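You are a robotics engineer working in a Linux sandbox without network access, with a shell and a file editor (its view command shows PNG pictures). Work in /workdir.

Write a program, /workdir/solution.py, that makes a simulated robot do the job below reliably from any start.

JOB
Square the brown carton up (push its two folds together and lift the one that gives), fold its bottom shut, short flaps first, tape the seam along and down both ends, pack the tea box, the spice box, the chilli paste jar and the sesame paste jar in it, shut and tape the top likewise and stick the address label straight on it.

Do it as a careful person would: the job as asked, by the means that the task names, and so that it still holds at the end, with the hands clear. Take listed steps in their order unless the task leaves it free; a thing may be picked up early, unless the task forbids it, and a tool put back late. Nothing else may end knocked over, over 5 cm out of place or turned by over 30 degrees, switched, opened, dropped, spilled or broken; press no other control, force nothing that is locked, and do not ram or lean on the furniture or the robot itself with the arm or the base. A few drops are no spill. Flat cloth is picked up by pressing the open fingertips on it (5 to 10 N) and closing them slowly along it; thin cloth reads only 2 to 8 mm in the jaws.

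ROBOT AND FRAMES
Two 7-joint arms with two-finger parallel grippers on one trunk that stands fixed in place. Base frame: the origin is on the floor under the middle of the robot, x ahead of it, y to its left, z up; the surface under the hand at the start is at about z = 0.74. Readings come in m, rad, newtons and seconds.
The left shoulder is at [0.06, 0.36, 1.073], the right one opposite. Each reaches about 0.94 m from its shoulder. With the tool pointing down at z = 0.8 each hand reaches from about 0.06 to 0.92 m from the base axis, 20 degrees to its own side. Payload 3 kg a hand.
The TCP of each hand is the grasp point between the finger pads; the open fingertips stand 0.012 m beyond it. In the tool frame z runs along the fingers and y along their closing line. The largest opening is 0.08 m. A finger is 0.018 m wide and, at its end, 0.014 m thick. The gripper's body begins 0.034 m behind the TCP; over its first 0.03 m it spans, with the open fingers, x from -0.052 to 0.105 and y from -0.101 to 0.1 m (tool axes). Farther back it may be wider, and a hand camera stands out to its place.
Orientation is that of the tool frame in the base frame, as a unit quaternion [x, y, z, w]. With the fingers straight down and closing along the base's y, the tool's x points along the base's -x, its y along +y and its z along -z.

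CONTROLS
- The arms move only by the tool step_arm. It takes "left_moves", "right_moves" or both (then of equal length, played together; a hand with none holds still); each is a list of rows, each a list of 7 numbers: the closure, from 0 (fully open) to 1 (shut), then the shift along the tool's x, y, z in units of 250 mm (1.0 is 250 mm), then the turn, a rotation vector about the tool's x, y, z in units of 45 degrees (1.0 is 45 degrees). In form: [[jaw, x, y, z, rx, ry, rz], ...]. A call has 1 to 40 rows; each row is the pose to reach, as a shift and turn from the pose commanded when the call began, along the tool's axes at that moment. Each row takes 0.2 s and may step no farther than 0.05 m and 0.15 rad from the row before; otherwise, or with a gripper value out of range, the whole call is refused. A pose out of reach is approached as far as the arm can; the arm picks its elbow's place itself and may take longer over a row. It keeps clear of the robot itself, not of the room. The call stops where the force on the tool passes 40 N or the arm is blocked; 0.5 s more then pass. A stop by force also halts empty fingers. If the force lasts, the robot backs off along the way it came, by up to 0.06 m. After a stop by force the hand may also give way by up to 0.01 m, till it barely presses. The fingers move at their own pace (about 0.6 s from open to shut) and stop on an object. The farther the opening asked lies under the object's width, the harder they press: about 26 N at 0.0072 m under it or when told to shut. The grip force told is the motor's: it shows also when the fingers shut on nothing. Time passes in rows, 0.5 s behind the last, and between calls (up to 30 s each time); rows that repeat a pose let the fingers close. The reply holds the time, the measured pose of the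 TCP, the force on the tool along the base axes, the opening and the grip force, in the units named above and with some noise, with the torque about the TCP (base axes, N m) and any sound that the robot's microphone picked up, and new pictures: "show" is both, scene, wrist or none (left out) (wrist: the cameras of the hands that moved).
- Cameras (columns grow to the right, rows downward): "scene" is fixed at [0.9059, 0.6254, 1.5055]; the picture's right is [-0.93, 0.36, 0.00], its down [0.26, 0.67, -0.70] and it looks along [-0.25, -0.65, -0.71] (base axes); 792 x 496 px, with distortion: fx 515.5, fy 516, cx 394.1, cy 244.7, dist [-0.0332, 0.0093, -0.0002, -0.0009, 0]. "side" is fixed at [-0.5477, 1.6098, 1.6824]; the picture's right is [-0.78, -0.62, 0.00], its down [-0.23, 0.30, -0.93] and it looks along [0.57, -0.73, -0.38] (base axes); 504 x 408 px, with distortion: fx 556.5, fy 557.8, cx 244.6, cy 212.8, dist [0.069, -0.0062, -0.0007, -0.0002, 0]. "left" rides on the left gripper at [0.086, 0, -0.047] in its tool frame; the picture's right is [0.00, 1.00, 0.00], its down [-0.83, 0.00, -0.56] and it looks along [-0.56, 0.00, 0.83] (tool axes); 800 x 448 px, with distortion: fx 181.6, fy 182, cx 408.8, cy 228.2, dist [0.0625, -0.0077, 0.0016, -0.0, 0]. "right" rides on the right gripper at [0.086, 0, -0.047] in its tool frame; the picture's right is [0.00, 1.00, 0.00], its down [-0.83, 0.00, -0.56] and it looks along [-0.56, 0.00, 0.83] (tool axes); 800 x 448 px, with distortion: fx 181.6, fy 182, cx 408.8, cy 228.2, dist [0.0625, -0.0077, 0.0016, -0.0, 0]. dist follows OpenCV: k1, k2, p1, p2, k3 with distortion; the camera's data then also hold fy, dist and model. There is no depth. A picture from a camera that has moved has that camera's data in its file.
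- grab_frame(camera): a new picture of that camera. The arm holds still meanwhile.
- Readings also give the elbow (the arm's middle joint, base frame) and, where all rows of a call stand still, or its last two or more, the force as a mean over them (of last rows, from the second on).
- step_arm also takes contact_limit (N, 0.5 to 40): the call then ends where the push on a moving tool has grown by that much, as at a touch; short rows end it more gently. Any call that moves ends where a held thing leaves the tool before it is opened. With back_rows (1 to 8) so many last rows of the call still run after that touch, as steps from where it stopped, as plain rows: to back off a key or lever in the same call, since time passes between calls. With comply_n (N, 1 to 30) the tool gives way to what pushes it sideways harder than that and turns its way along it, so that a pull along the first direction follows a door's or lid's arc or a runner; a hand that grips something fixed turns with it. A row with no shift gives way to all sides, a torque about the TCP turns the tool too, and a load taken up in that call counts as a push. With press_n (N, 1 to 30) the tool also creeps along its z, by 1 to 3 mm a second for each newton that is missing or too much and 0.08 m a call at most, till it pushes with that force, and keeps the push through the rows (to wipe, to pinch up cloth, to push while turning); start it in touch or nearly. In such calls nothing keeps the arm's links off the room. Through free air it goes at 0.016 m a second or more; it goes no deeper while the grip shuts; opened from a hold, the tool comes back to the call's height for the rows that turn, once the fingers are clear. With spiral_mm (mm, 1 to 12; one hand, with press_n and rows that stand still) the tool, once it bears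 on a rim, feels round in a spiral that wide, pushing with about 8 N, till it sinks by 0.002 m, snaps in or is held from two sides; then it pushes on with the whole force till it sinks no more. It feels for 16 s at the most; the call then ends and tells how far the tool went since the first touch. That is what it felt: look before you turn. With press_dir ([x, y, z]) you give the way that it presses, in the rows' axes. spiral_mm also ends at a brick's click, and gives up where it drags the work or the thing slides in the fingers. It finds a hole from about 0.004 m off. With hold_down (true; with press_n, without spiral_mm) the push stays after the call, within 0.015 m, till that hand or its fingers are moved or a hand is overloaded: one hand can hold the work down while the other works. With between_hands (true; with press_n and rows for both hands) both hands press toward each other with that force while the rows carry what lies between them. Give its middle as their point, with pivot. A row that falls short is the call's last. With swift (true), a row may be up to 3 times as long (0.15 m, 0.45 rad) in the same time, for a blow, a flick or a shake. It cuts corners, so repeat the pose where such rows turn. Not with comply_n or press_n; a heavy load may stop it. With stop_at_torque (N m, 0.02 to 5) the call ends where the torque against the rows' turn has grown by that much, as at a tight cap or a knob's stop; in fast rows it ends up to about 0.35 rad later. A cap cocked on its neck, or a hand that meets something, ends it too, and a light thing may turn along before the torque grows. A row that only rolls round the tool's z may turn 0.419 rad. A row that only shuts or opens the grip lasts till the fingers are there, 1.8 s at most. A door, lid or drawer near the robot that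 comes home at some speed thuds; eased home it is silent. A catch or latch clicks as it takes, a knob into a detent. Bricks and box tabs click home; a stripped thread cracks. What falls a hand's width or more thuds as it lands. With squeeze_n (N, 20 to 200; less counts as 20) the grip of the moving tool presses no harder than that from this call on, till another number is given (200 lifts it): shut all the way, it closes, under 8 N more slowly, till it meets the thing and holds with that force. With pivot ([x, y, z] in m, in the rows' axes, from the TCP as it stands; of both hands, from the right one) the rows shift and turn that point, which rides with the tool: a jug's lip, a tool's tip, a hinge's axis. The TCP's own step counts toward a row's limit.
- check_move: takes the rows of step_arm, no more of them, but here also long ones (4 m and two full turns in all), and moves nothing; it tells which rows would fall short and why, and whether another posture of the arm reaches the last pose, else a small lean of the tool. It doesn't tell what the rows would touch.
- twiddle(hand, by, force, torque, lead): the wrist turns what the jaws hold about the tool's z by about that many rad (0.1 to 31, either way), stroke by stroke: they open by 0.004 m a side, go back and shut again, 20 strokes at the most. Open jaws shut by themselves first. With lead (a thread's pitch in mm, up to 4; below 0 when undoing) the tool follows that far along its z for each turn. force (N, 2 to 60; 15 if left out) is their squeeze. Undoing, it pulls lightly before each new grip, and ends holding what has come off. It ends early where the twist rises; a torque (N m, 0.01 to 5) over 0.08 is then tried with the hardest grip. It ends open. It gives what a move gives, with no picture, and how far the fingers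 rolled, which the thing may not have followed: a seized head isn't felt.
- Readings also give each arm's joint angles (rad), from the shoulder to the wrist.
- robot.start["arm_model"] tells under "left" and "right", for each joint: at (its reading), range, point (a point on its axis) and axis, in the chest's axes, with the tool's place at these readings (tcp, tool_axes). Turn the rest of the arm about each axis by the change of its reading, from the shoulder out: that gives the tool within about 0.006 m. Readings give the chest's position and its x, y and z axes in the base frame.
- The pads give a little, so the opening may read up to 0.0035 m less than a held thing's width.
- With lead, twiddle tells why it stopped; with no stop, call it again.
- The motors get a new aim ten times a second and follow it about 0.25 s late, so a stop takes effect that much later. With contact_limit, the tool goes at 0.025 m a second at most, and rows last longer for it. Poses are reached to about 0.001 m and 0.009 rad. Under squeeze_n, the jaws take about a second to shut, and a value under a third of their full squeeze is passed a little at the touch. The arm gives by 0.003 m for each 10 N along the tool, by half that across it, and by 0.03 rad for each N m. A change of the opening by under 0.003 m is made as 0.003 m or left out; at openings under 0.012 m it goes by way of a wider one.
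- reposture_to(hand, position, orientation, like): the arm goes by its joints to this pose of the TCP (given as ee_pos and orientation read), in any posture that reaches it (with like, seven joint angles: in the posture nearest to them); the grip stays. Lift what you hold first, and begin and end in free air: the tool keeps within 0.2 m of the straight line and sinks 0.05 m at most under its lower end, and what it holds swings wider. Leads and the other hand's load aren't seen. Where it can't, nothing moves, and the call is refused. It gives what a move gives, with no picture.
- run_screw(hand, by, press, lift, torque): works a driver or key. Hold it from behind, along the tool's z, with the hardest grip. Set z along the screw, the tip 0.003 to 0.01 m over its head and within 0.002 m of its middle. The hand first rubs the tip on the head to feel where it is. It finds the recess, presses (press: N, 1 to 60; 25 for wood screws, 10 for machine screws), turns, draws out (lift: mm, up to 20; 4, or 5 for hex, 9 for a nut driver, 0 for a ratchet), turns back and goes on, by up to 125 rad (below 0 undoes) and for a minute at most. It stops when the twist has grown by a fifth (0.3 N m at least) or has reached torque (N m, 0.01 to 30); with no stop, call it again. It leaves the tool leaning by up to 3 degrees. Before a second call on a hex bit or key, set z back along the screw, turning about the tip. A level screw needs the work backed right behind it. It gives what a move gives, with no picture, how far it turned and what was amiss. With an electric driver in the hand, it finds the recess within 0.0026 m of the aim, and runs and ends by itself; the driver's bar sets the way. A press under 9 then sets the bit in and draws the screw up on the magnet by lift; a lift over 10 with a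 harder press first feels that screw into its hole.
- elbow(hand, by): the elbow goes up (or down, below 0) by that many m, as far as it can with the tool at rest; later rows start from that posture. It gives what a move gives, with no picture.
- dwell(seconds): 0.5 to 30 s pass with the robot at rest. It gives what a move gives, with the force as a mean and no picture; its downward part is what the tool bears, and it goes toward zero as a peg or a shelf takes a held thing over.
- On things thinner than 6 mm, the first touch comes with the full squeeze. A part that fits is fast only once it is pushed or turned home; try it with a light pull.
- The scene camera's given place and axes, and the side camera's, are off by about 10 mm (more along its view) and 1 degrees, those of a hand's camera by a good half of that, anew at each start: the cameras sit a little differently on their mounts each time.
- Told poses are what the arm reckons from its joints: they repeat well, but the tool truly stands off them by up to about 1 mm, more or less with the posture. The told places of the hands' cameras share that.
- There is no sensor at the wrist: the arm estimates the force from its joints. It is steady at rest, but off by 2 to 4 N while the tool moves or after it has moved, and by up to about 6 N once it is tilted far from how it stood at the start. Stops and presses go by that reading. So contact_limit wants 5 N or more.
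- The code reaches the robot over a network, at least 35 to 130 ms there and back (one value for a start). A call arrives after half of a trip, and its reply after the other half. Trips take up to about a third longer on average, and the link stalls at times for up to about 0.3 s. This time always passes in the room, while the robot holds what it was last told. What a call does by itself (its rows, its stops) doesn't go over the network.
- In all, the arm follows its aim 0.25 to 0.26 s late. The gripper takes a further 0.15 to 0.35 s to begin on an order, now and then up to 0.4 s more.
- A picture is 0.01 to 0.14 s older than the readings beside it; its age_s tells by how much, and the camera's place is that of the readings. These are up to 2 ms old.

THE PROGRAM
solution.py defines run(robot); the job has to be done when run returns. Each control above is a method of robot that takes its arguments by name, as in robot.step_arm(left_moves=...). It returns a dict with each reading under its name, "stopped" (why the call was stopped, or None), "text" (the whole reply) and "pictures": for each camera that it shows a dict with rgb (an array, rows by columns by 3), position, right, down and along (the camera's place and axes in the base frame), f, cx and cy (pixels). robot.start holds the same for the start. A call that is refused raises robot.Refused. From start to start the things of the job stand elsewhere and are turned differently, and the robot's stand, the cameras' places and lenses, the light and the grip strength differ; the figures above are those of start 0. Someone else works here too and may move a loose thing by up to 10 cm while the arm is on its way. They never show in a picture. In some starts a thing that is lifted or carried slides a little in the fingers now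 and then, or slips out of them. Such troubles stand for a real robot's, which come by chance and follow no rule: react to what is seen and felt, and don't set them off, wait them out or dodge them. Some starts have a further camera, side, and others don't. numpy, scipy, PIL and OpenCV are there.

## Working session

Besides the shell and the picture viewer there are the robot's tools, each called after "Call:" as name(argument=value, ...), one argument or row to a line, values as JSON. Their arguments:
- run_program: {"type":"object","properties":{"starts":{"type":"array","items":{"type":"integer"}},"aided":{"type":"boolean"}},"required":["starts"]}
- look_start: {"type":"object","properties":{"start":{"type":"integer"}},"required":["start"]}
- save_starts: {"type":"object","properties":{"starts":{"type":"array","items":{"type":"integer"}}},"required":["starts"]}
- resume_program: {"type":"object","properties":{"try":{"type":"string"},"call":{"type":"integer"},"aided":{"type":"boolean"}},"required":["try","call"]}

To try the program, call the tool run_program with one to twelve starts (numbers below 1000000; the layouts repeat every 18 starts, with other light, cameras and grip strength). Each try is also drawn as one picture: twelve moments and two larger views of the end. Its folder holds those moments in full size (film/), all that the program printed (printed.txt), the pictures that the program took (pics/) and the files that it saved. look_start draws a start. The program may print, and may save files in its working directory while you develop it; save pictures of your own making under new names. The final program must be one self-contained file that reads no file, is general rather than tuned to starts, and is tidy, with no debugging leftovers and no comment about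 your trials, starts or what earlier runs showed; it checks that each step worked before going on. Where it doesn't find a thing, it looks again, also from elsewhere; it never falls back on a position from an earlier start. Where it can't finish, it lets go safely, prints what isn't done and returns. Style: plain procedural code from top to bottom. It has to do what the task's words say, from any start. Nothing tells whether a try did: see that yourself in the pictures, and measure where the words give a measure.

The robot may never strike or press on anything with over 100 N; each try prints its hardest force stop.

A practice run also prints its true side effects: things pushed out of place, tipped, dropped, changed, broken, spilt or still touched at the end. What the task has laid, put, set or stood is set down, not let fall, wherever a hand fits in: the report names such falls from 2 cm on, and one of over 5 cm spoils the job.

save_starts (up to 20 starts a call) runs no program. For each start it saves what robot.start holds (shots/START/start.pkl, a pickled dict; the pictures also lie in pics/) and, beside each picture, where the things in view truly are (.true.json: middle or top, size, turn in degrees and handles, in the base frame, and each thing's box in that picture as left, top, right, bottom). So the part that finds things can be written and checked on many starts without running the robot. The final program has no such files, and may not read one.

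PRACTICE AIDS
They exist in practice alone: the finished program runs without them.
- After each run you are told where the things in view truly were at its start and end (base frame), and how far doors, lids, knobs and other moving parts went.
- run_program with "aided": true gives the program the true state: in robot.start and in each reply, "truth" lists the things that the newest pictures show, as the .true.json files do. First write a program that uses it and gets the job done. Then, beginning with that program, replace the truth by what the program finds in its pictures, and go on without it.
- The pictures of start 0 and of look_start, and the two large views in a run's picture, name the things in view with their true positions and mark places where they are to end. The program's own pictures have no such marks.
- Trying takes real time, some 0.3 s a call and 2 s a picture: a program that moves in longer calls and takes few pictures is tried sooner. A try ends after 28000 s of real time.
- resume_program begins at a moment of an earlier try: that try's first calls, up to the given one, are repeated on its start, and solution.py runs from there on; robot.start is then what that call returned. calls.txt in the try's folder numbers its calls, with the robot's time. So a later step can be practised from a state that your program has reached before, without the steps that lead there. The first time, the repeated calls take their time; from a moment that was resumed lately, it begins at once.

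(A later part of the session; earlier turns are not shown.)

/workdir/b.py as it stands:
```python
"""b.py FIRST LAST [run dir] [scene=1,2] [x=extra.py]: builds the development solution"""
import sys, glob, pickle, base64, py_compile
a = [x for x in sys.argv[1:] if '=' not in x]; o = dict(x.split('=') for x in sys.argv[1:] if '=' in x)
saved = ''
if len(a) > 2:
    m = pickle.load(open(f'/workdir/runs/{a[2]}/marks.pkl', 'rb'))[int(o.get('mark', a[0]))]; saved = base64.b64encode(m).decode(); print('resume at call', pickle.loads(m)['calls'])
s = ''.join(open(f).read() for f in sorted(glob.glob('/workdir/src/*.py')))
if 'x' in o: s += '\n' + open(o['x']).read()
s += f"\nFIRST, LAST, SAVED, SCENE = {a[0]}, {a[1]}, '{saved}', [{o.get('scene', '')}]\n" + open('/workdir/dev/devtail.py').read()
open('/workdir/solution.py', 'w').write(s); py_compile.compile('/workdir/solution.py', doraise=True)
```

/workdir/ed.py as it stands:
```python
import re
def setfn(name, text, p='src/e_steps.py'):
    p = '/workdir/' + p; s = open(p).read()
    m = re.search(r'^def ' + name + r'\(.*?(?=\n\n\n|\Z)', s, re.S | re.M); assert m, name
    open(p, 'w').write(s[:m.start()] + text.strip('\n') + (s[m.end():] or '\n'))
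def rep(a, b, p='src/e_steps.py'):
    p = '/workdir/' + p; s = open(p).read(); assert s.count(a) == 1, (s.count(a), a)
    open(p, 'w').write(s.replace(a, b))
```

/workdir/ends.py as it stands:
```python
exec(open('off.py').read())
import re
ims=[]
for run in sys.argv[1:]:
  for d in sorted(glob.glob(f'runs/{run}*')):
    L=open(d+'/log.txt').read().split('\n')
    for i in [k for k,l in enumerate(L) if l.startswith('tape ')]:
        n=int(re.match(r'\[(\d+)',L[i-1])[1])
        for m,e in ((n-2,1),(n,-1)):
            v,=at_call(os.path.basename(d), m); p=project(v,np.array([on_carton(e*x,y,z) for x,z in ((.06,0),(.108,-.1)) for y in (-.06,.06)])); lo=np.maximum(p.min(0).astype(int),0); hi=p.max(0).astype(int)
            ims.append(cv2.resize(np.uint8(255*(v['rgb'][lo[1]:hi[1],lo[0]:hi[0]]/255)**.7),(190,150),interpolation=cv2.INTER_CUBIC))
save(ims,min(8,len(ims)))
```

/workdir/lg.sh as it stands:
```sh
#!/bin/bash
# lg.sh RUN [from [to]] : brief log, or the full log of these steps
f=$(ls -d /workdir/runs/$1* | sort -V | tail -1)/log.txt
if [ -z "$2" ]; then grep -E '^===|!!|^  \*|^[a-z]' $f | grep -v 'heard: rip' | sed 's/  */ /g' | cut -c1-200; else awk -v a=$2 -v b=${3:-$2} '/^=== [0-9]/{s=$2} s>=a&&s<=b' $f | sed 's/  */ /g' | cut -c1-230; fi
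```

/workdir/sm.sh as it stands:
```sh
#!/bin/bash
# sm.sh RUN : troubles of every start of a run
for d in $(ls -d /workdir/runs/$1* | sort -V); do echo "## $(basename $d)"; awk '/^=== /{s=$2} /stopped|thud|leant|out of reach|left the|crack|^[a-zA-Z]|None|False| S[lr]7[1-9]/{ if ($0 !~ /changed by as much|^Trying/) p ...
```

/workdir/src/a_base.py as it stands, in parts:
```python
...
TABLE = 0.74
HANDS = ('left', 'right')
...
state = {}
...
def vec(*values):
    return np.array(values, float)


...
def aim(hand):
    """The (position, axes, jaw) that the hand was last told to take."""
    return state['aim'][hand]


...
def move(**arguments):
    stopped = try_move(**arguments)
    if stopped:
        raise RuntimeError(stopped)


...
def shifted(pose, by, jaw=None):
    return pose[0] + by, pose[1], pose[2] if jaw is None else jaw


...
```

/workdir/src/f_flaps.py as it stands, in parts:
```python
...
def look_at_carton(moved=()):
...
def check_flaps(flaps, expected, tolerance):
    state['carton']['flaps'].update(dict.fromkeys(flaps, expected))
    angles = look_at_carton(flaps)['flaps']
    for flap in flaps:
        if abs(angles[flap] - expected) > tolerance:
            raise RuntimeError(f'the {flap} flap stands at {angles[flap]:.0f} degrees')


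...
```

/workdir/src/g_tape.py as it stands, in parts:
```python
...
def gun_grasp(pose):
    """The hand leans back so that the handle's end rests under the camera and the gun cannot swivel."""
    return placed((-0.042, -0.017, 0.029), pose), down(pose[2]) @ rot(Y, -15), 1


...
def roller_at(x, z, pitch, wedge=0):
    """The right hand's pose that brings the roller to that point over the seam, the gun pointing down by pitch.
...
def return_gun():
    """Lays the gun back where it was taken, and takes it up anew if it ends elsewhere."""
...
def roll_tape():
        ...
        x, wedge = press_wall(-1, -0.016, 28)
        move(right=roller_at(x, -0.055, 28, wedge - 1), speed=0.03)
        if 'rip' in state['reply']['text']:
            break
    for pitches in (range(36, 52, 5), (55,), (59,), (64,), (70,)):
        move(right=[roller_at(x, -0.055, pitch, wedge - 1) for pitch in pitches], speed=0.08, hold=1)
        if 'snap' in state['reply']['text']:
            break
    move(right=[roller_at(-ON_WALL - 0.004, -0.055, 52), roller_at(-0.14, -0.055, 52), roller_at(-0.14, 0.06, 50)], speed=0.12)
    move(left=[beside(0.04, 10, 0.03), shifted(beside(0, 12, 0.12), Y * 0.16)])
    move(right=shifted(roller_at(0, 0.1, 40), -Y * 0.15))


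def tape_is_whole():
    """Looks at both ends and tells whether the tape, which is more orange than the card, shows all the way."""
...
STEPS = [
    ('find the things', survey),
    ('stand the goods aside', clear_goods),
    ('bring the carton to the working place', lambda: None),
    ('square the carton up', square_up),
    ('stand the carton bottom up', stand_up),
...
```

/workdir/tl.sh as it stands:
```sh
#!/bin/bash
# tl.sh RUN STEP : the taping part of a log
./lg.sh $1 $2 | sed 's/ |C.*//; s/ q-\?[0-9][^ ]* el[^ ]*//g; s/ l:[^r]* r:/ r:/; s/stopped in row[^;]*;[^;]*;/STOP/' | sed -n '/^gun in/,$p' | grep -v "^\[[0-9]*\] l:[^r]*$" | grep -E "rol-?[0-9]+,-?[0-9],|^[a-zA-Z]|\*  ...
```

```bash
cd /workdir && ./sm.sh 060 170 14; ./tl.sh 060 18 | sed -n '4,20p'
```

```text
## 060_start26
18: gun in hand [1.4 0.7 3.3] 0.63
18: slid 5.6
18: [343] l:643,85,858 e2,-1,6 F-1,-1,14 w80 r:366,37,1055 e1,0,-16 F-1,-0,-6 w24 !!right hand out of reach, approached as far as the arm can: row 9 (row 9: the arm would
18: failed move:136 < roll_tape:1384 < tape_seam:1409 < go:1657 RuntimeError: a pose was out of reach
18: crashed RuntimeError: a pose was out of reach
[326] F0,-1,-5 w22 !!rol124,0,-55 T0.12 a-0.3 
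[327] e2,-1,1 F5,-1,-5 w27 !!rip, snap, rip; rol80,14,-35 T-0.65 a-1.9 
[329] F0,-0,-5 w22 !!snap, rip, rip; rol101,1,23 T0.20 a-0.0 
[330] e-1,0,14 F-0,-1,-2 w22 !!rip; stopped in row 7 (right hand): the force on the tool changed by 
slid 5.6
[332] e0,0,3 F2,-2,4 w22 !!rip, rip; rol35,1,12 T0.40 a0.1 
[335] e1,0,2 F0,-2,5 w22 !!rip, rip, rip, rip; rol-98,1,11 T-0.38 a-1.2 
[337] e1,0,-3 F-0,-1,-5 w22 !!rol-122,-1,-9 T0.23 a0.2 
[339] e1,0,-3 F-1,0,-4 w22 !!rol-122,-1,-18 T0.41 a-0.3 
[340] e-2,1,-3 F-7,-0,-3 w28 !!rip; rol-97,12,25 T1.09 a0.8 
[341] e-2,1,-3 F-7,-1,-5 w28 !!rip, snap, rip; rol-96,13,-11 T1.08 a0.9 
[342] e-2,1,-3 F-7,-1,-4 w29 !!snap; rol-80,12,-25 T0.83 a0.8 
[343] e1,0,-16 F-1,-0,-6 w24 !!right hand out of reach, approached as far as the arm can: row 9 (row
failed move:136 < roll_tape:1384 < tape_seam:1409 < go:1657 RuntimeError: a pose was out of reach
crashed RuntimeError: a pose was out of reach
```

```bash
cd /workdir && grep '^\[34[23]\]' runs/060_start26/log.txt | cut -c50-330; tail -2 runs/060_start26/calls.txt | cut -c1-400; cat > x2.py <<'EOF'
def attempt(step, robot):
    step()
def test():
    position, axes, _ = gun_grasp((0, 0, 0))
    state['held'] = axes.T @ (Z * TABLE - position), axes.T
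    state['aim']['right'] = (*aim('right')[:2], 1)
    state['carton']['pose'] = vec(.6,.03,-1.75); state['gun home'] = state['places']['tape gun']
    move(left=[shifted(aim('left'), Z*.04), shifted(aim('left'), vec(0,.16,.12))])
    move(right=shifted(roller_at(0, 0.1, 40), -Y * 0.15))
    return_gun()
    check_flaps(HANDS, 88, 20)
    tape_is_whole()
    look_at_carton()
STEPS[18] = ('t', test)
EOF
python3 b.py 18 19 058_start26 x=x2.py
```

```text
7,955 e-2,1,-3 F-7,-1,-4 w29  !!heard: snap; rol-80,12,-25 T0.83 a0.8 
7,1055 e1,0,-16 F-1,-0,-6 w24  !!right hand out of reach, approached as far as the arm can: row 9 (row 9: the arm would meet the other arm; short by 0.014 m and 0.0 rad); rol-139,-0,4 
342 818.2 s step_arm
343 820.6 s step_arm
resume at call 304
```

Call:
resume_program(
  try="060_start26",
  call=343,
  aided=true,
)

```text
start 26: the program ran to its end; ended at 828 s after 3 calls; force stops 0; side effects: order gun is still touched; picture: runs/061_start26/film.png
truly, at the start (base frame, m): brown carton middle [0.624, -0.103, 0.742], turned -83.0 degrees; tea box middle [0.631, 0.087, 0.777], turned 116.0 degrees; brown carton inside top [0.579, -0.108, 0.818], turned -83.0 degrees; spice box middle [0.519, 0.193, 0.775], turned 60.0 degrees; chilli paste jar middle [0.805, 0.118, 0.777], turned 128.0 degrees; sesame paste jar middle [0.616, 0.181, 0.773], turned 35.0 degrees; address label middle [0.891, -0.436, 0.815], turned -74.0 degrees; brown carton back bottom flap middle [0.553, -0.262, 0.751], turned to 0.0 degrees (shut 90.0, open 0.0); brown carton right bottom flap middle [0.56, -0.292, 0.744], turned to -0.0 degrees (shut 90.0, open 0.0); brown carton back wall middle [0.641, -0.252, 0.751], turned to 178.0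 degrees (shut 90.0, open 0.0); brown carton front bottom flap middle [0.535, -0.113, 0.742], turned to 0.0 degrees (shut 90.0, open 0.0); brown carton left bottom flap middle [0.536, -0.083, 0.748], turned to 0.0 degrees (shut 90.0, open 0.0); brown carton left wall middle [0.62, -0.073, 0.748], turned to 2.0 degrees (shut 90.0, open 0.0); brown carton back top flap middle [0.729, -0.242, 0.751], turned to 0.0 degrees (shut 90.0, open 0.0); brown carton front top flap middle [0.712, -0.093, 0.742], turned to 0.0 degrees (shut 90.0, open 0.0); brown carton left top flap middle [0.705, -0.063, 0.748], turned to 0.0 degrees (shut 90.0, open 0.0)
truly, at the end (base frame, m): brown carton middle [0.602, -0.045, 0.792], turned 179.0 degrees; address label middle [0.891, -0.436, 0.815], turned -74.0 degrees; red tape gun middle [0.379, 0.002, 1.048], turned 140.0 degrees; brown carton back top flap middle [0.598, 0.07, 0.843], turned to 90.3 degrees (shut 90.0, open 0.0); brown carton back wall middle [0.598, 0.108, 0.792], turned to 92.5 degrees (shut 90.0, open 0.0); brown carton left top flap middle [0.669, 0.029, 0.839], turned to 90.0 degrees (shut 90.0, open 0.0); brown carton right top flap middle [0.531, 0.034, 0.839], turned to 90.0 degrees (shut 90.0, open 0.0); brown carton front top flap middle [0.603, -0.007, 0.843], turned to 90.3 degrees (shut 90.0, open 0.0); brown carton left wall middle [0.707, 0.03, 0.792], turned to 87.5 degrees (shut 90.0, open 0.0); brown carton back bottom flap middle [0.598, 0.07, 0.742], turned to 90.0 degrees (shut 90.0, open 0.0); brown carton right wall middle [0.493, 0.034, 0.792], turned to 87.5 degrees (shut 90.0, open 0.0)
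truly, parts that move: brown carton back bottom flap turns from 90 (shut) to 0 (open) degrees: 0 at the start, 0 to 90 on the way, 90 at the end; brown carton right bottom flap turns from 90 (shut) to 0 (open) degrees: -0 at the start, -0 to -0 on the way, -0 at the end; brown carton back wall turns from 90 (shut) to 0 (open) degrees: 178 at the start, 92.5 to 178 on the way, 92.5 at the end; brown carton front bottom flap turns from 90 (shut) to 0 (open) degrees: 0 at the start, 0 to 0 on the way, 0 at the end; brown carton left bottom flap turns from 90 (shut) to 0 (open) degrees: 0 at the start, 0 to 0 on the way, 0 at the end; brown carton left wall turns from 90 (shut) to 0 (open) degrees: 2 at the start, 2 to 87.5 on the way, 87.5 at the end; brown carton back top flap turns from 90 (shut) to 0 (open) degrees: 0 at the start, 0 to 90.3 on the way, 90.3 at the end; brown carton front top flap turns from 90 (shut) to 0 (open) degrees: 0 at the start, 0 to 90.3 on the way, 90.3 at the end
```

```bash
cd /workdir && ./sm.sh 061 170 14; python3 ends.py 061
```

```text
## 061_start26
18: [307] r:411,-4,1093 e-70,112,4 F-0,0,-3 w22 !!right hand out of reach, approached as far as the arm can: row 1 (row 1: joint 5, 6 at its end (1 is at the shoulder); s
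18: failed move:136 < test:1600 < go:1669 RuntimeError: a pose was out of reach
18: crashed RuntimeError: a pose was out of reachTraceback (most recent call last):
  File "/workdir/ends.py", line 12, in <module>
    save(ims,min(8,len(ims)))
    ~~~~^^^^^^^^^^^^^^^^^^^^^
  File "<string>", line 22, in save
ValueError: max() iterable argument is empty
```

View /workdir/pics/a.jpg

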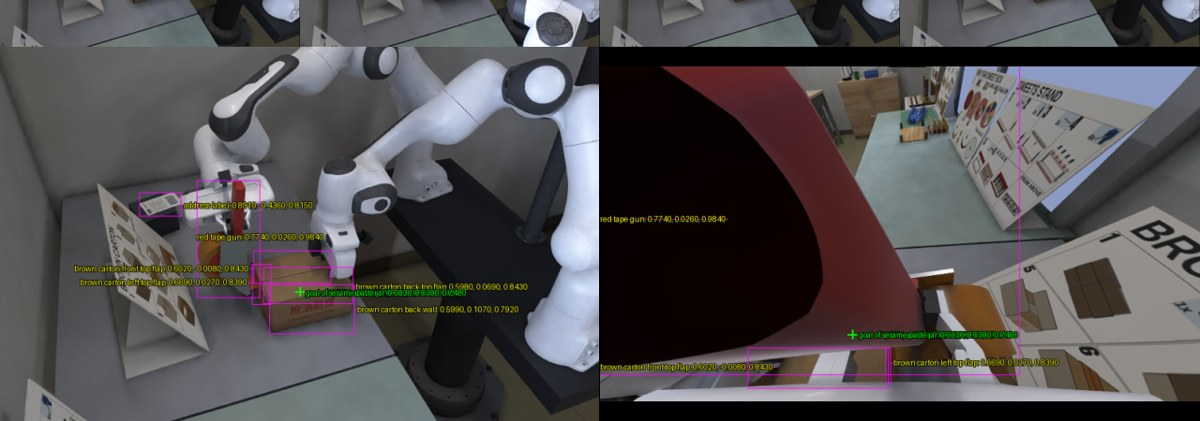

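```bash
cd /workdir && cat > t2.py <<'EOF'
from ed import *
p='src/g_tape.py'
rep(", roller_at(-0.14, -0.055, 52), roller_at(-0.14, 0.06, 50)], speed=0.12)", ", roller_at(-0.14, -0.055, 50)], speed=0.12)", p)
rep("    move(right=shifted(roller_at(0, 0.1, 40), -Y * 0.15))", "    move(right=[roller_at(-0.14, 0.06, 50), shifted(roller_at(0, 0.1, 40), -Y * 0.15)])", p)
EOF
python3 t2.py; python3 b.py 18 19 058_start26 x=x1.py
```

```text
resume at call 304
```

Call:
resume_program(
  try="058_start26",
  call=304,
  aided=true,
)

```text
start 26: the program ran to its end; ended at 938 s after 86 calls; force stops 0; side effects: none; picture: runs/062_start26/film.png
truly, at the start (base frame, m): brown carton middle [0.624, -0.103, 0.742], turned -83.0 degrees; tea box middle [0.631, 0.087, 0.777], turned 116.0 degrees; brown carton inside top [0.579, -0.108, 0.818], turned -83.0 degrees; spice box middle [0.519, 0.193, 0.775], turned 60.0 degrees; chilli paste jar middle [0.805, 0.118, 0.777], turned 128.0 degrees; sesame paste jar middle [0.616, 0.181, 0.773], turned 35.0 degrees; address label middle [0.891, -0.436, 0.815], turned -74.0 degrees; brown carton back bottom flap middle [0.553, -0.262, 0.751], turned to 0.0 degrees (shut 90.0, open 0.0); brown carton right bottom flap middle [0.56, -0.292, 0.744], turned to -0.0 degrees (shut 90.0, open 0.0); brown carton back wall middle [0.641, -0.252, 0.751], turned to 178.0 degrees (shut 90.0, open 0.0); brown carton front bottom flap middle [0.535, -0.113, 0.742], turned to 0.0 degrees (shut 90.0, open 0.0); brown carton left bottom flap middle [0.536, -0.083, 0.748], turned to 0.0 degrees (shut 90.0, open 0.0); brown carton left wall middle [0.62, -0.073, 0.748], turned to 2.0 degrees (shut 90.0, open 0.0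); brown carton back top flap middle [0.729, -0.242, 0.751], turned to 0.0 degrees (shut 90.0, open 0.0); brown carton front top flap middle [0.712, -0.093, 0.742], turned to 0.0 degrees (shut 90.0, open 0.0); brown carton left top flap middle [0.705, -0.063, 0.748], turned to 0.0 degrees (shut 90.0, open 0.0)
truly, at the end (base frame, m): brown carton middle [0.47, -0.06, 0.792], turned -160.0 degrees; brown carton inside top [0.444, 0.012, 0.748], turned -160.0 degrees; address label middle [0.429, 0.042, 0.845], turned -70.0 degrees; red tape gun middle [0.702, -0.527, 0.769], turned -3.0 degrees; brown carton left top flap middle [0.506, 0.033, 0.839], turned to 89.9 degrees (shut 90.0, open 0.0); brown carton back top flap middle [0.425, 0.046, 0.843], turned to 90.2 degrees (shut 90.0, open 0.0); brown carton front top flap middle [0.457, -0.024, 0.843], turned to 90.2 degrees (shut 90.0, open 0.0); brown carton back wall middle [0.412, 0.082, 0.792], turned to 92.5 degrees (shut 90.0, open 0.0); brown carton left wall middle [0.542, 0.047, 0.792], turned to 87.5 degrees (shut 90.0, open 0.0)
truly, parts that move: brown carton back bottom flap turns from 90 (shut) to 0 (open) degrees: 0 at the start, 0 to 90 on the way, 90 at the end; brown carton right bottom flap turns from 90 (shut) to 0 (open) degrees: -0 at the start, -0 to -0 on the way, -0 at the end; brown carton back wall turns from 90 (shut) to 0 (open) degrees: 178 at the start, 92.5 to 178 on the way, 92.5 at the end; brown carton front bottom flap turns from 90 (shut) to 0 (open) degrees: 0 at the start, 0 to 90 on the way, 90 at the end; brown carton left bottom flap turns from 90 (shut) to 0 (open) degrees: 0 at the start, 0 to 0 on the way, 0 at the end; brown carton left wall turns from 90 (shut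) to 0 (open) degrees: 2 at the start, 2 to 87.5 on the way, 87.5 at the end; brown carton back top flap turns from 90 (shut) to 0 (open) degrees: 0 at the start, 0 to 90.3 on the way, 90.2 at the end; brown carton front top flap turns from 90 (shut) to 0 (open) degrees: 0 at the start, 0 to 90.3 on the way, 90.2 at the end
```

```bash
cd /workdir && ./sm.sh 062 170 14; ./tl.sh 062 18 | grep -E 'rip|snap'; python3 ends.py 062
```

```text
## 062_start26
18: gun in hand [-0. 0.7 3.4] 0.65
18: slid 5.5
18: tape444446566666665698917777776776
19: label lies [-0.2 -0.4 0.3] 0.9
19: label stuck [-0.3 1. -0.1] 0.97
19: The carton is packed, taped and labelled.
[327] e3,-2,2 F4,-1,-5 w27 !!rip, snap, rip; rol82,14,-35 T-0.60 a-1.7 
[330] F0,-1,-5 w22 !!snap, rip, rip; rol103,0,24 T0.25 a0.0 
[331] e0,-1,14 F0,-1,-3 w22 !!rip; stopped in row 8 (right hand): the force on the tool changed by a
[333] e-0,0,3 F1,-2,4 w22 !!rip, rip; rol35,2,11 T0.32 a-0.0 
[336] F0,-2,4 w22 !!rip, rip, rip, rip; rol-98,0,11 T-0.20 a-1.1 
[341] e-2,0,-3 F-6,-1,-5 w28 !!rip, rip; rol-98,11,23 T0.99 a1.0 
[342] e-2,0,-2 F-6,0,-4 w28 !!rip, snap, rip; rol-97,12,-13 T0.93 a1.2 
[343] e-2,-0,-2 F-8,-2,-3 w28 !!snap; rol-81,10,-26 T0.96 a0.9 
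(150, 380, 3)
```

```bash
cd /workdir && ls && wc -l src/*.py && ./lg.sh 062 19 | cut -c1-220
```

```text
__pycache__
b.py
cam.py
cartons.py
dev
ed.py
ends.py
goods.py
kin.py
lg.sh
mk.sh
mont.py
mounts.pkl
o1.txt
o2.txt
off.py
out.sh
pics
runs
shots
sm.sh
solution.py
src
start0
t1.py
t2.py
t3.py
t4.py
t5.py
t6.py
tl.sh
truth.py
x1.py
x2.py
  206 src/a_base.py
  147 src/b_cam.py
  149 src/c_see.py
  182 src/d_things.py
  296 src/e_steps.py
  238 src/f_flaps.py
  372 src/g_tape.py
 1590 total
=== 19 stick the label on t=860.1
[362] r:834,-452,910 F-1,0,-0 w80 |C602,-45,792 y179 t90 L891,-436,815 y-74.0 t0 z814,816
 * label 892,-435 16.2 (25 19 87 89 24) true 891,-436,815 y-74 t0 
[363] r:809,-440,924 F-0,2,-0 w32 q0.3,0.8,-0.5,1.9,-0.1,-0.4,-1.4 el330,-310,1250 
[364] r:836,-433,822 F0,3,-2 w32 q0.3,1.1,-0.5,1.7,-0.1,-0.4,-1.3 el369,-303,1161 
[365] r:839,-432,840 e2,0,1 F2,2,2 w0 q0.3,1.0,-0.5,1.7,-0.1,-0.4,-1.3 el366,-304,1173 
[366] r:844,-430,903 F-1,0,0 w0 q0.3,0.9,-0.5,1.7,-0.1,-0.3,-1.3 el348,-309,1217 
[367] r:823,-436,1023 F-1,2,-0 w0 q0.3,0.6,-0.5,1.9,-0.2,-0.2,-1.4 el294,-324,1298 
[368] l:705,231,1015 F1,-0,1 w80 r:591,83,979 F-1,2,0 w0 
[369] r:561,84,890 F-1,2,1 w0 
[370] l:691,63,935 F-1,-0,-0 w80 |C602,-45,792 y179 t90 L609,65,867 y-91.0 t18 z844,889
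label lies [-0.2 -0.4 0.3] 0.9
[371] l:643,65,886 F-1,1,0 w0 
[372] l:643,64,860 e0,0,2 F-1,2,3 w0 
[373] r:561,83,890 F-1,1,-0 w12 
[374] r:521,84,900 F1,1,-0 w12 
[375] r:491,-166,1021 F0,2,-0 w12 
[376] l:647,58,874 F-0,-0,1 w0 
[377] l:550,60,869 F0,1,-1 w0 
[378] l:550,34,870 F-1,1,-0 w0 
[379] l:552,86,869 F-1,-0,-1 w0 
[380] l:551,86,955 F-0,1,0 w0 r:491,-166,1020 F-2,1,-1 w12 
[381] l:581,184,1043 F-0,-0,0 w79 r:581,-118,1042 F0,-0,-0 w80 |C470,-60,792 y-160 t90 L429,42,845 y-70.0 t0 z845,846
[382] reposture_to l:581,183,1043 F-0,-0,0 w79 
[383] reposture_to r:581,-117,1042 F-0,0,-0 w80 
 * carton True 441,12 y19.9 sk-2.0 85/79/82/81 (84 0) true 444,12,748 y-160 t C470,-60,792 y-160 t90 L429,42,845 y-70.0 t0 z845,846
[384] l:421,162,1043 F0,-0,1 w79 r:422,-138,1043 F0,-0,-1 w80 |C470,-60,792 y-160 t90 L429,42,845 y-70.0 t0 z845,846
[385] reposture_to l:421,162,1043 F-1,0,1 w79 
 * carton True 441,11 y20.1 sk-2.1 85/85/82/82 (86 0) true 444,12,748 y-160 t C470,-60,792 y-160 t90 L429,42,845 y-70.0 t0 z845,846
[386] l:441,11,945 F-0,0,1 w79 r:421,-238,1043 F-1,0,0 w80 |C470,-60,792 y-160 t90 L429,42,845 y-70.0 t0 z845,846
label stuck [-0.3 1. -0.1] 0.97
The carton is packed, taped and labelled.
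[387] l:441,11,1060 F1,-0,-0 w79 
[388] r:421,-238,1060 F0,1,-2 w80 
[389] reposture_to l:550,360,1100 e109,349,40 F0,0,-0 w79 
[390] reposture_to r:550,-361,1100 e129,-122,40 F-1,0,-1 w80 
```

```bash
cd /workdir && cat src/g_tape.py
```

```text
# ---------------------------------------------------------------- taping

# The roller's middle on the gun, and its distance from the carton's middle on an end wall and from the top on the seam.
ROLLER, ON_WALL, ON_SEAM = vec(0.1415, -0.051, 0.029), 0.1205, 0.0115


def gun_grasp(pose):
    """The hand leans back so that the handle's end rests under the camera and the gun cannot swivel."""
    return placed((-0.042, -0.017, 0.029), pose), down(pose[2]) @ rot(Y, -15), 1


def holds_gun():
    return aim('right')[2] == 1 and 0.017 < opening('right') < 0.04


def look_at_gun():
    """Finds the gun from right above. The hand goes there slowly, as the gun may lie by a wall."""
    for _ in range(4):
        around = state['places']['tape gun']
        above = within_reach('right', (placed((-0.075, -0.017, 0.17), around), down(around[2]), 0))
        move(right=route('right', shifted(above, Y * 0.03)))
        move(right=above, speed=0.05)
        pose = find_gun(look(right=above), around, 0.13)
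        if pose is None:
            seek('right', 'tape gun', lambda views, place: find_gun(views, place, 0.3))
            continue
        state['places']['tape gun'] = pose
        if np.linalg.norm((pose - around)[:2]) < 0.03:
            return pose
    raise RuntimeError('the tape gun is not to be seen')


def pick_gun():
    """Takes the gun by its handle. Its place and axes in the hand are kept as state['held']."""
    position, axes, _ = gun_grasp((0, 0, 0))
    state['held'] = axes.T @ (Z * TABLE - position), axes.T
    for _ in range(4):
        pose = look_at_gun()
        grasp = gun_grasp(pose)
        move(right=shifted(grasp, Z * 0.05, 0.4))
        if not try_move(right=shifted(grasp, 0, 0.4), speed=0.05):
            try_move(right=grasp, hold=4, squeeze_n=200)
            if abs(opening('right') - 0.022) < 0.005:
                state.setdefault('gun home', pose)
                if not try_move(right=shifted(grasp, Z * 0.15), speed=0.08) and holds_gun():
                    return
        move(right=[(None, None, 0.3)] * 4 + [shifted(grasp, Z * 0.15, 0.3)])
    raise RuntimeError('the tape gun could not be taken')


def roller_at(x, z, pitch, wedge=0):
    """The right hand's pose that brings the roller to that point over the seam, the gun pointing down by pitch.

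    The hand is turned on by wedge about its fingers, with its camera lifted off the handle's end.
    """
    offset, turn = state['held']
    axes = rot(Z, state['carton']['pose'][2]) @ rot(Y, pitch) @ rot(X, 90) @ turn.T
    return on_carton(x, 0, z) - axes @ (offset + turn @ ROLLER), axes @ rot(Y, 0.2 * abs(wedge)) @ rot(Z, wedge), 1


def inspect_gun():
    """Holds the gun over the carton and sees with the left camera how it sits in the right hand."""
    move(left=(on_carton(0.02, 0.2, 0.26), leaning('left', 0, 40), 0),
         right=[at_height(aim('right'), on_carton(0, 0, 0.2)[2]), shifted(roller_at(0.05, 0.1, 80), -Y * 0.15), roller_at(0.06, 0.09, 85)])
    views = look(left=aim('left'))
    views += look(left=(on_carton(-0.11, 0.11, 0.26), rot(Z, -25) @ rot(Y, -40) @ down(), 0))
    position, axes = measured('right')
    offset, turn = state['held']

    def held(values):
        return vec(values[0], 0, values[1]) + rot(Y, values[2]) @ offset, rot(Y, values[2]) @ turn

    def shape(values):
        return [position + (held(values)[0] + part @ held(values)[1].T) @ axes.T for part in GUN]

    values, share = fit(views, shape, 'reddish yellowish', np.zeros(3), (0.005, 0.005, 5), (14, 8, 4, 3))
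    print('gun in hand', np.round(values * [1000, 1000, 1], 1), round(share, 2))
    state['held'] = held(values)
    if share < 0.4:
        raise RuntimeError('the tape gun does not sit right in the hand')


def return_gun():
    """Lays the gun back where it was taken, and takes it up anew if it ends elsewhere."""
    home = state['gun home']
    for _ in range(3):
        offset, turn = state['held']
        axes = rot(Z, home[2]) @ turn.T
        pose = placed(Z * 0, home) - axes @ offset, axes, 1
        if not (try_move(right=[shifted(pose, vec(0, 0.03, 0.16)), shifted(pose, Z * 0.1), shifted(pose, Z * 0.05)])
                or try_move(right=shifted(pose, Z * 0.012), speed=0.06)):
            try_move(right=shifted(pose, Z * 0.001), speed=0.02, contact_limit=12)
        state['places']['tape gun'] = home + (aim('right')[0] - pose[0]) * [1, 1, 0]
        move(right=[(None, None, 0.4)] * 4 + [shifted(aim('right'), Z * 0.05, 0.4)], speed=0.08)
        miss = look_at_gun() - home
        if np.linalg.norm(miss[:2]) < 0.03 and abs(wrap(miss[2])) < 15:
            move(right=at_height(aim('right'), on_carton(0, 0, 0.12)[2]))
            del state['gun home']
            return
        pick_gun()
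    raise RuntimeError('the tape gun could not be laid back')


def press_wall(end, z, pitch):
    """Presses the roller on an end wall with about 6 N, and returns the x and the wedge that keep it so.

    The fingers give way to it, and hold the more the farther the handle has wedged them apart.
    """
    move(right=roller_at(end * (ON_WALL + 0.003), z, pitch), speed=0.03, hold=1)
    give = max(0.0009, 0.3 / state['reply']['right_finger_force'] - 0.0083)
    wedged, wedge, free = opening('right') + give - 0.0004, 1 + give / 0.00037, force('right')[0]
    for x in end * np.arange(ON_WALL, ON_WALL - 0.022, -0.0035):
        move(right=roller_at(x, z, pitch, end * wedge), speed=0.02, turn=0.15, hold=1)
        if opening('right') > wedged or end * (force('right')[0] - free) > 7:
            return x, end * wedge
    raise RuntimeError('the roller does not bear on the carton')


def press_seam(x, pitch):
    """Feels for the carton's top with the roller, which tells how far the gun has slid along its handle."""
    if not try_move(right=roller_at(x, 0.003, pitch), speed=0.008, contact_limit=6) or not holds_gun():
        raise RuntimeError('the roller does not meet the seam')
    slid = aim('right')[0][2] - roller_at(x, ON_SEAM, pitch)[0][2]
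    print('slid', round(1000 * slid, 1))
    offset, turn = state['held']
    state['held'] = offset + turn @ X * slid, turn


def roll_tape():
    """Rolls the tape up the far end, along the seam and down the near end.

    The left hand holds the carton down meanwhile, first ahead of the gun and then beside it.
    """
    yaw, pressed = state['carton']['pose'][2], ON_SEAM - 0.003
    ahead = fingertips_on(on_carton(-0.07, 0, -0.006), Z, rot(Z, yaw) @ rot(Y, -3) @ down(), 0.35)

    def beside(x, lean, rise=0):
        return fingertips_on(on_carton(x, 0.055, rise - 0.007), Z, leaning('left', yaw, lean), 0)

    move(left=shifted(ahead, Z * 0.08), right=roller_at(0.135, 0.04, 90))
    move(left=shifted(ahead, Z * 0.012), right=roller_at(0.13, -0.055, 95), speed=0.06)
    move(left=ahead, speed=0.02)
    x, wedge = press_wall(1, -0.055, 95)
    move(right=[roller_at(x, -0.007, 95, wedge + 2), roller_at(ON_WALL + 0.001, -0.007, 95),
                roller_at(ON_WALL, 0.014, 95), roller_at(0.102, 0.023, 95)], speed=0.03, turn=0.3)
    press_seam(0.102, 95)
    move(left=ahead, speed=0.02)
    move(right=[roller_at(x, pressed, 95) for x in (0.102, 0.102, 0.035)], speed=0.03)
    move(left=[shifted(ahead, Z * 0.07), shifted(ahead, vec(0, 0.16, 0.07)), shifted(beside(0, 50, 0.07), Y * 0.05), beside(0, 50, 0.03)])
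    move(left=beside(0, 50), speed=0.03)
    move(right=roller_at(-0.1025, pressed, 70), speed=0.04)
    move(left=beside(0.04, 50), speed=0.05)
    move(right=[roller_at(-0.1025 - 0.02 * cos(angle), 0.018 * sin(angle) - 0.0057, 31 + angle * 0.43) for angle in range(80, -1, -10)], speed=0.1)
    move(left=[beside(0.04, lean) for lean in (42, 34, 26, 18, 10)])
    for _ in range(2):
        x, wedge = press_wall(-1, -0.016, 28)
        move(right=roller_at(x, -0.055, 28, wedge - 1), speed=0.03)
        if 'rip' in state['reply']['text']:
            break
    for pitches in (range(36, 52, 5), (55,), (59,), (64,), (70,)):
        move(right=[roller_at(x, -0.055, pitch, wedge - 1) for pitch in pitches], speed=0.08, hold=1)
        if 'snap' in state['reply']['text']:
            break
    move(right=[roller_at(-ON_WALL - 0.004, -0.055, 52), roller_at(-0.14, -0.055, 50)], speed=0.12)
    move(left=[beside(0.04, 10, 0.03), shifted(beside(0, 12, 0.12), Y * 0.16)])
    move(right=[roller_at(-0.14, 0.06, 50), shifted(roller_at(0, 0.1, 40), -Y * 0.15)])


def tape_is_whole():
    """Looks at both ends and tells whether the tape, which is more orange than the card, shows all the way."""
    yaw = state['carton']['pose'][2]
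    contrasts = []
    for hand, end, axes in (('left', 1, rot(Y, -15) @ down(-180)), ('right', -1, down())):
        move_both(lambda each: (on_carton(-0.02, 0.24 * SIDE[each], 0.13), leaning(each, 0, 12), 0))
        view, = look(**{hand: (on_carton(0.14 * end, 0, 0.09), rot(Z, yaw) @ axes, 0)})
        line = [(0.108, z) for z in np.linspace(-0.044, -0.014, 5)] + [(x, 0) for x in np.linspace(0.096, 0, 10)]
        points = np.array([[on_carton(end * x, y, z) for y in (-0.009, 0.009, -0.05, 0.05)] for x, z in line])
        rgb = sample(view, cv2.GaussianBlur(view['rgb'], (0, 0), 1), points) + 3
        warmth = np.log(rgb[..., 0] / rgb[..., 2])
        contrasts += list(warmth[:, :2].min(1) - warmth[:, 2:].mean(1))
    print('tape', ' '.join('%d' % (10 * max(0, c)) for c in contrasts))
    return min(contrasts) > 0.18


def tape_seam():
    push_carton('taping')
    pick_gun()
    inspect_gun()
    roll_tape()
    return_gun()
    check_flaps(HANDS, 88, 20)
    if not tape_is_whole():
        raise RuntimeError('the tape has gaps')
    look_at_carton()


# ---------------------------------------------------------------- the label

# From the label's middle to the right hand's grasp point, and from the seam to the label's middle on the carton.
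LABEL_GRIP, LABEL_ASIDE = vec(-0.059, 0.018, 0), 0.032


def holding_label(along, point, yaw, slope, jaw=1):
    """The right hand's pose that brings a spot on the unbent label's middle line to that point.

    The hand reaches in a little from the left, as the gun may lie before the feeder.
    """
    frame = rot(Z, yaw) @ rot(Y, slope)
    return point + frame @ (LABEL_GRIP - X * along), frame @ rot(Z, -25) @ rot(Y, -90) @ down(90), jaw


def pick_label():
    """Pinches the label's overhanging end and peels it off the feeder."""
    for _ in range(3):
        around = state['places']['label']
        pose = find_label(look(right=(placed((-0.06, 0, 0.17), around), down(around[2]) @ rot(Y, -25), 0)), around, 0.03)
        if pose is not None:
            break
        seek('right', 'label', lambda views, place: find_label(views, place, 0.2))
    else:
        raise RuntimeError('the label is not to be seen on its feeder')
    state['places']['label'] = pose

    def pinch(inset, rise, jaw):
        return holding_label(-0.046, placed((inset - 0.057, 0, 0.075 + rise), pose), pose[2], 40, jaw)

    move(right=pinch(-0.014, 0.1, 0.6))
    move(right=[pinch(-0.014, -0.002, 0.6), pinch(0.013, -0.002, 0.6)], speed=0.05)
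    move(right=[pinch(0.013, 0.007, 0.85)] * 5 + [pinch(0.015, 0.015, 1)], hold=5, squeeze_n=200)
    move(right=pinch(0.021, 0.08, 1), speed=0.05)
    move(right=pinch(0, 0.2, 1))


def bent_label(pose):
    """The strips of the label that lies with its far end on the carton and curves up to the fingers."""
    slopes = np.clip(np.degrees((np.arange(0.5, 6) * 0.019 - 0.035) / 0.064), 0, 56)
    line = np.cumsum([vec(0.057, 0, 0.1054)] + [vec(-cos(slope), 0, sin(slope)) * 0.019 for slope in slopes], 0)
    return [placed([point + Y * y for point in pair for y in (-0.038, 0.038)], pose) for pair in zip(line, line[1:])]


def lay_label():
    """Lays the label's free end on the carton, and lifts and lays it anew till the left camera sees it lie straight."""
    yaw = state['carton']['pose'][2]
    goal, shift = vec(*on_carton(0, LABEL_ASIDE, 0)[:2], yaw), np.zeros(3)

    def hold(chord, rise=0):
        pose, slope = goal + shift, 62 - chord / 4
        length = 0.116 * (1 - np.radians(slope - chord) ** 2 / 4)
        return holding_label(LABEL_GRIP[0], placed((0.057 - length * cos(chord), 0, 0.1054 + rise + length * sin(chord)), pose), pose[2], slope)

    move(left=(on_carton(0.1, 0.2, 0.17), down(yaw - 160), 0), right=hold(55, 0.04))
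    for attempt in range(3):
        move(right=[hold(55, 0.012)] + [hold(chord) for chord in range(55, 24, -5)], speed=0.04)
        views = look(left=(on_carton(0.09, LABEL_ASIDE, 0.09), down(yaw - 180) @ rot(Y, -10), 0))
        seen, share = best_of([fit(views, bent_label, 'grey', goal + vec(0, 0.001, 1) * turn, (0.01, 0.01, 10), (12, 8, 4, 3))
                               for turn in (0, -12, 12)])
        miss = seen - goal
        print('label lies', np.round(miss * [1000, 1000, 1], 1), round(share, 2))
        if share < 0.35:
            raise RuntimeError('the label is not in the fingers')
        if attempt == 2 or abs(miss[1]) < 0.005 and abs(miss[2]) < 2.5:
            return
        move(right=[hold(chord) for chord in range(30, 56, 5)] + [hold(55, 0.02)], speed=0.04)
        shift -= miss * [0, 1, 1]


def rub_label():
    """Holds the label's far end down, lets go of the near end and rubs all of it on with the back of a fingertip."""
    yaw = state['carton']['pose'][2]

    def touch(x, y, z, lean):
        return fingertips_on(on_carton(x, LABEL_ASIDE + y, z), Z, rot(Z, yaw) @ lean @ down(-180))

    away, aside = rot(Y, 20), rot(X, -30)
    move(left=[touch(0.06, 0, 0.07, away)] * 4 + [touch(0.038, 0, 0.025, away)], speed=0.1)
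    move(left=touch(0.038, 0, -0.002, away), speed=0.03, hold=2)
    move(right=shifted(aim('right'), 0, 0.85), hold=3)
    move(right=shifted(aim('right'), rot(Z, yaw) @ vec(-0.04, 0, 0.01)), speed=0.02)
    move(right=shifted(aim('right'), vec(-0.03, -0.25, 0.12)))
    move(left=[touch(0.038, 0, 0.015, away), touch(0.046, -0.012, 0.01, aside)], speed=0.05)
    for y in (-0.012, -0.038, 0.014):
        move(left=[touch(x, y, z, aside) for x, z in ((0.046, 0.006), (0.046, -0.0025), (-0.05, -0.0025), (-0.05, 0.006))], speed=0.04)
    lift_hands()


def stick_label():
    pick_label()
    lay_label()
    rub_label()
    yaw = look_at_carton()['pose'][2]
    goal = vec(*on_carton(0, LABEL_ASIDE, 0)[:2], yaw)
    views = look(left=(on_carton(0, 0, 0.1), down(yaw - 90), 0), right=shifted(aim('right'), -Y * 0.1))
    seen, share = fit(views, lambda pose: [placed(LABEL + Z * 0.1054, pose)], 'grey', goal, (0.01, 0.01, 10), (16, 8, 4, 3))
    print('label stuck', np.round((seen - goal) * [1000, 1000, 1], 1), round(share, 2))
    if share < 0.7 or abs(seen[2] - yaw) > 5:
        raise RuntimeError('the label does not lie flat and straight')


# ---------------------------------------------------------------- the job

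def clear_hands():
    """Puts down what the hands hold, opens them and takes them up and aside."""
    if aim('left')[2] == 1 and opening('left') > 0.03:
        try_move(left=at_height(aim('left'), TABLE + 0.05), contact_limit=7)
    try_move(left=[(None, None, min(aim('left')[2], jaw_for(opening('left') + 0.009)))] * 3 + [at_height(aim('left'), 1.06)[:2]], speed=0.12)
    if holds_gun():
        try_move(right=shifted(aim('right'), Z * 0.1), speed=0.08)
        try_move(left=shifted(aim('left'), Y * 0.1), right=shifted(roller_at(0, 0.14, 60), -Y * 0.15), speed=0.1)
        return_gun()
    try_move(right=[(None, None, min(aim('right')[2], 0.8))] * 3 + [at_height(aim('right'), 1.06)[:2]], speed=0.12)
    for hand in HANDS:
        reposture(hand, (vec(0.55, 0.36 * SIDE[hand], 1.1), leaning(hand, 0, 12), 0))


def recover():
    """Frees the hands after a trouble and sees how the carton is now."""
    clear_hands()
    if 'carton' in state:
        look_at_carton(HANDS)
    elif 'tube' in state:
        look_at_tube()


STEPS = [
    ('find the things', survey),
    ('stand the goods aside', clear_goods),
    ('bring the carton to the working place', lambda: None),
    ('square the carton up', square_up),
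    ('stand the carton bottom up', stand_up),
    ("fold the bottom's short flaps", fold_short_flaps),
    ('turn the carton lengthwise', lambda: turn_carton('taping')),
    ("fold the bottom's long flaps", fold_long_flaps),
    ('tape the bottom', tape_seam),
    ('turn the carton over', turn_over),
    ('turn the carton crosswise', lambda: turn_carton('crosswise')),
    ("spread the top's short flaps", spread_flaps),
    ('turn the carton lengthwise', lambda: turn_carton('taping')),
    ("spread the top's long flaps", spread_flaps),
    ('pack the goods', pack_goods),
    ("fold the top's short flaps", lambda: gather_flaps(('far', 'near'), 106)),
    ("raise the top's long flaps", lambda: gather_flaps(HANDS, 2)),
    ("fold the top's long flaps", fold_long_flaps),
    ('tape the top', tape_seam),
    ('stick the label on', stick_label),
]


def attempt(step, robot):
    """Runs a step and returns what went wrong, or None."""
    try:
        step()
    except (RuntimeError, robot.Refused) as trouble:
        return str(trouble) or 'a move was refused'
    return None


def run(robot):
    begin(robot)
    for index, (name, step) in enumerate(STEPS):
        trouble = attempt(step, robot)
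        for _ in range(2):
            if trouble:
                print(f'Trying again to {name}: {trouble}.')
                trouble = attempt(recover, robot) or attempt(step, robot)
        if trouble:
            print(f'Could not {name}: {trouble}. Not done:', '; '.join(name for name, _ in STEPS[index:]) + '.')
            break
    else:
        print('The carton is packed, taped and labelled.')
    attempt(clear_hands, robot)
```

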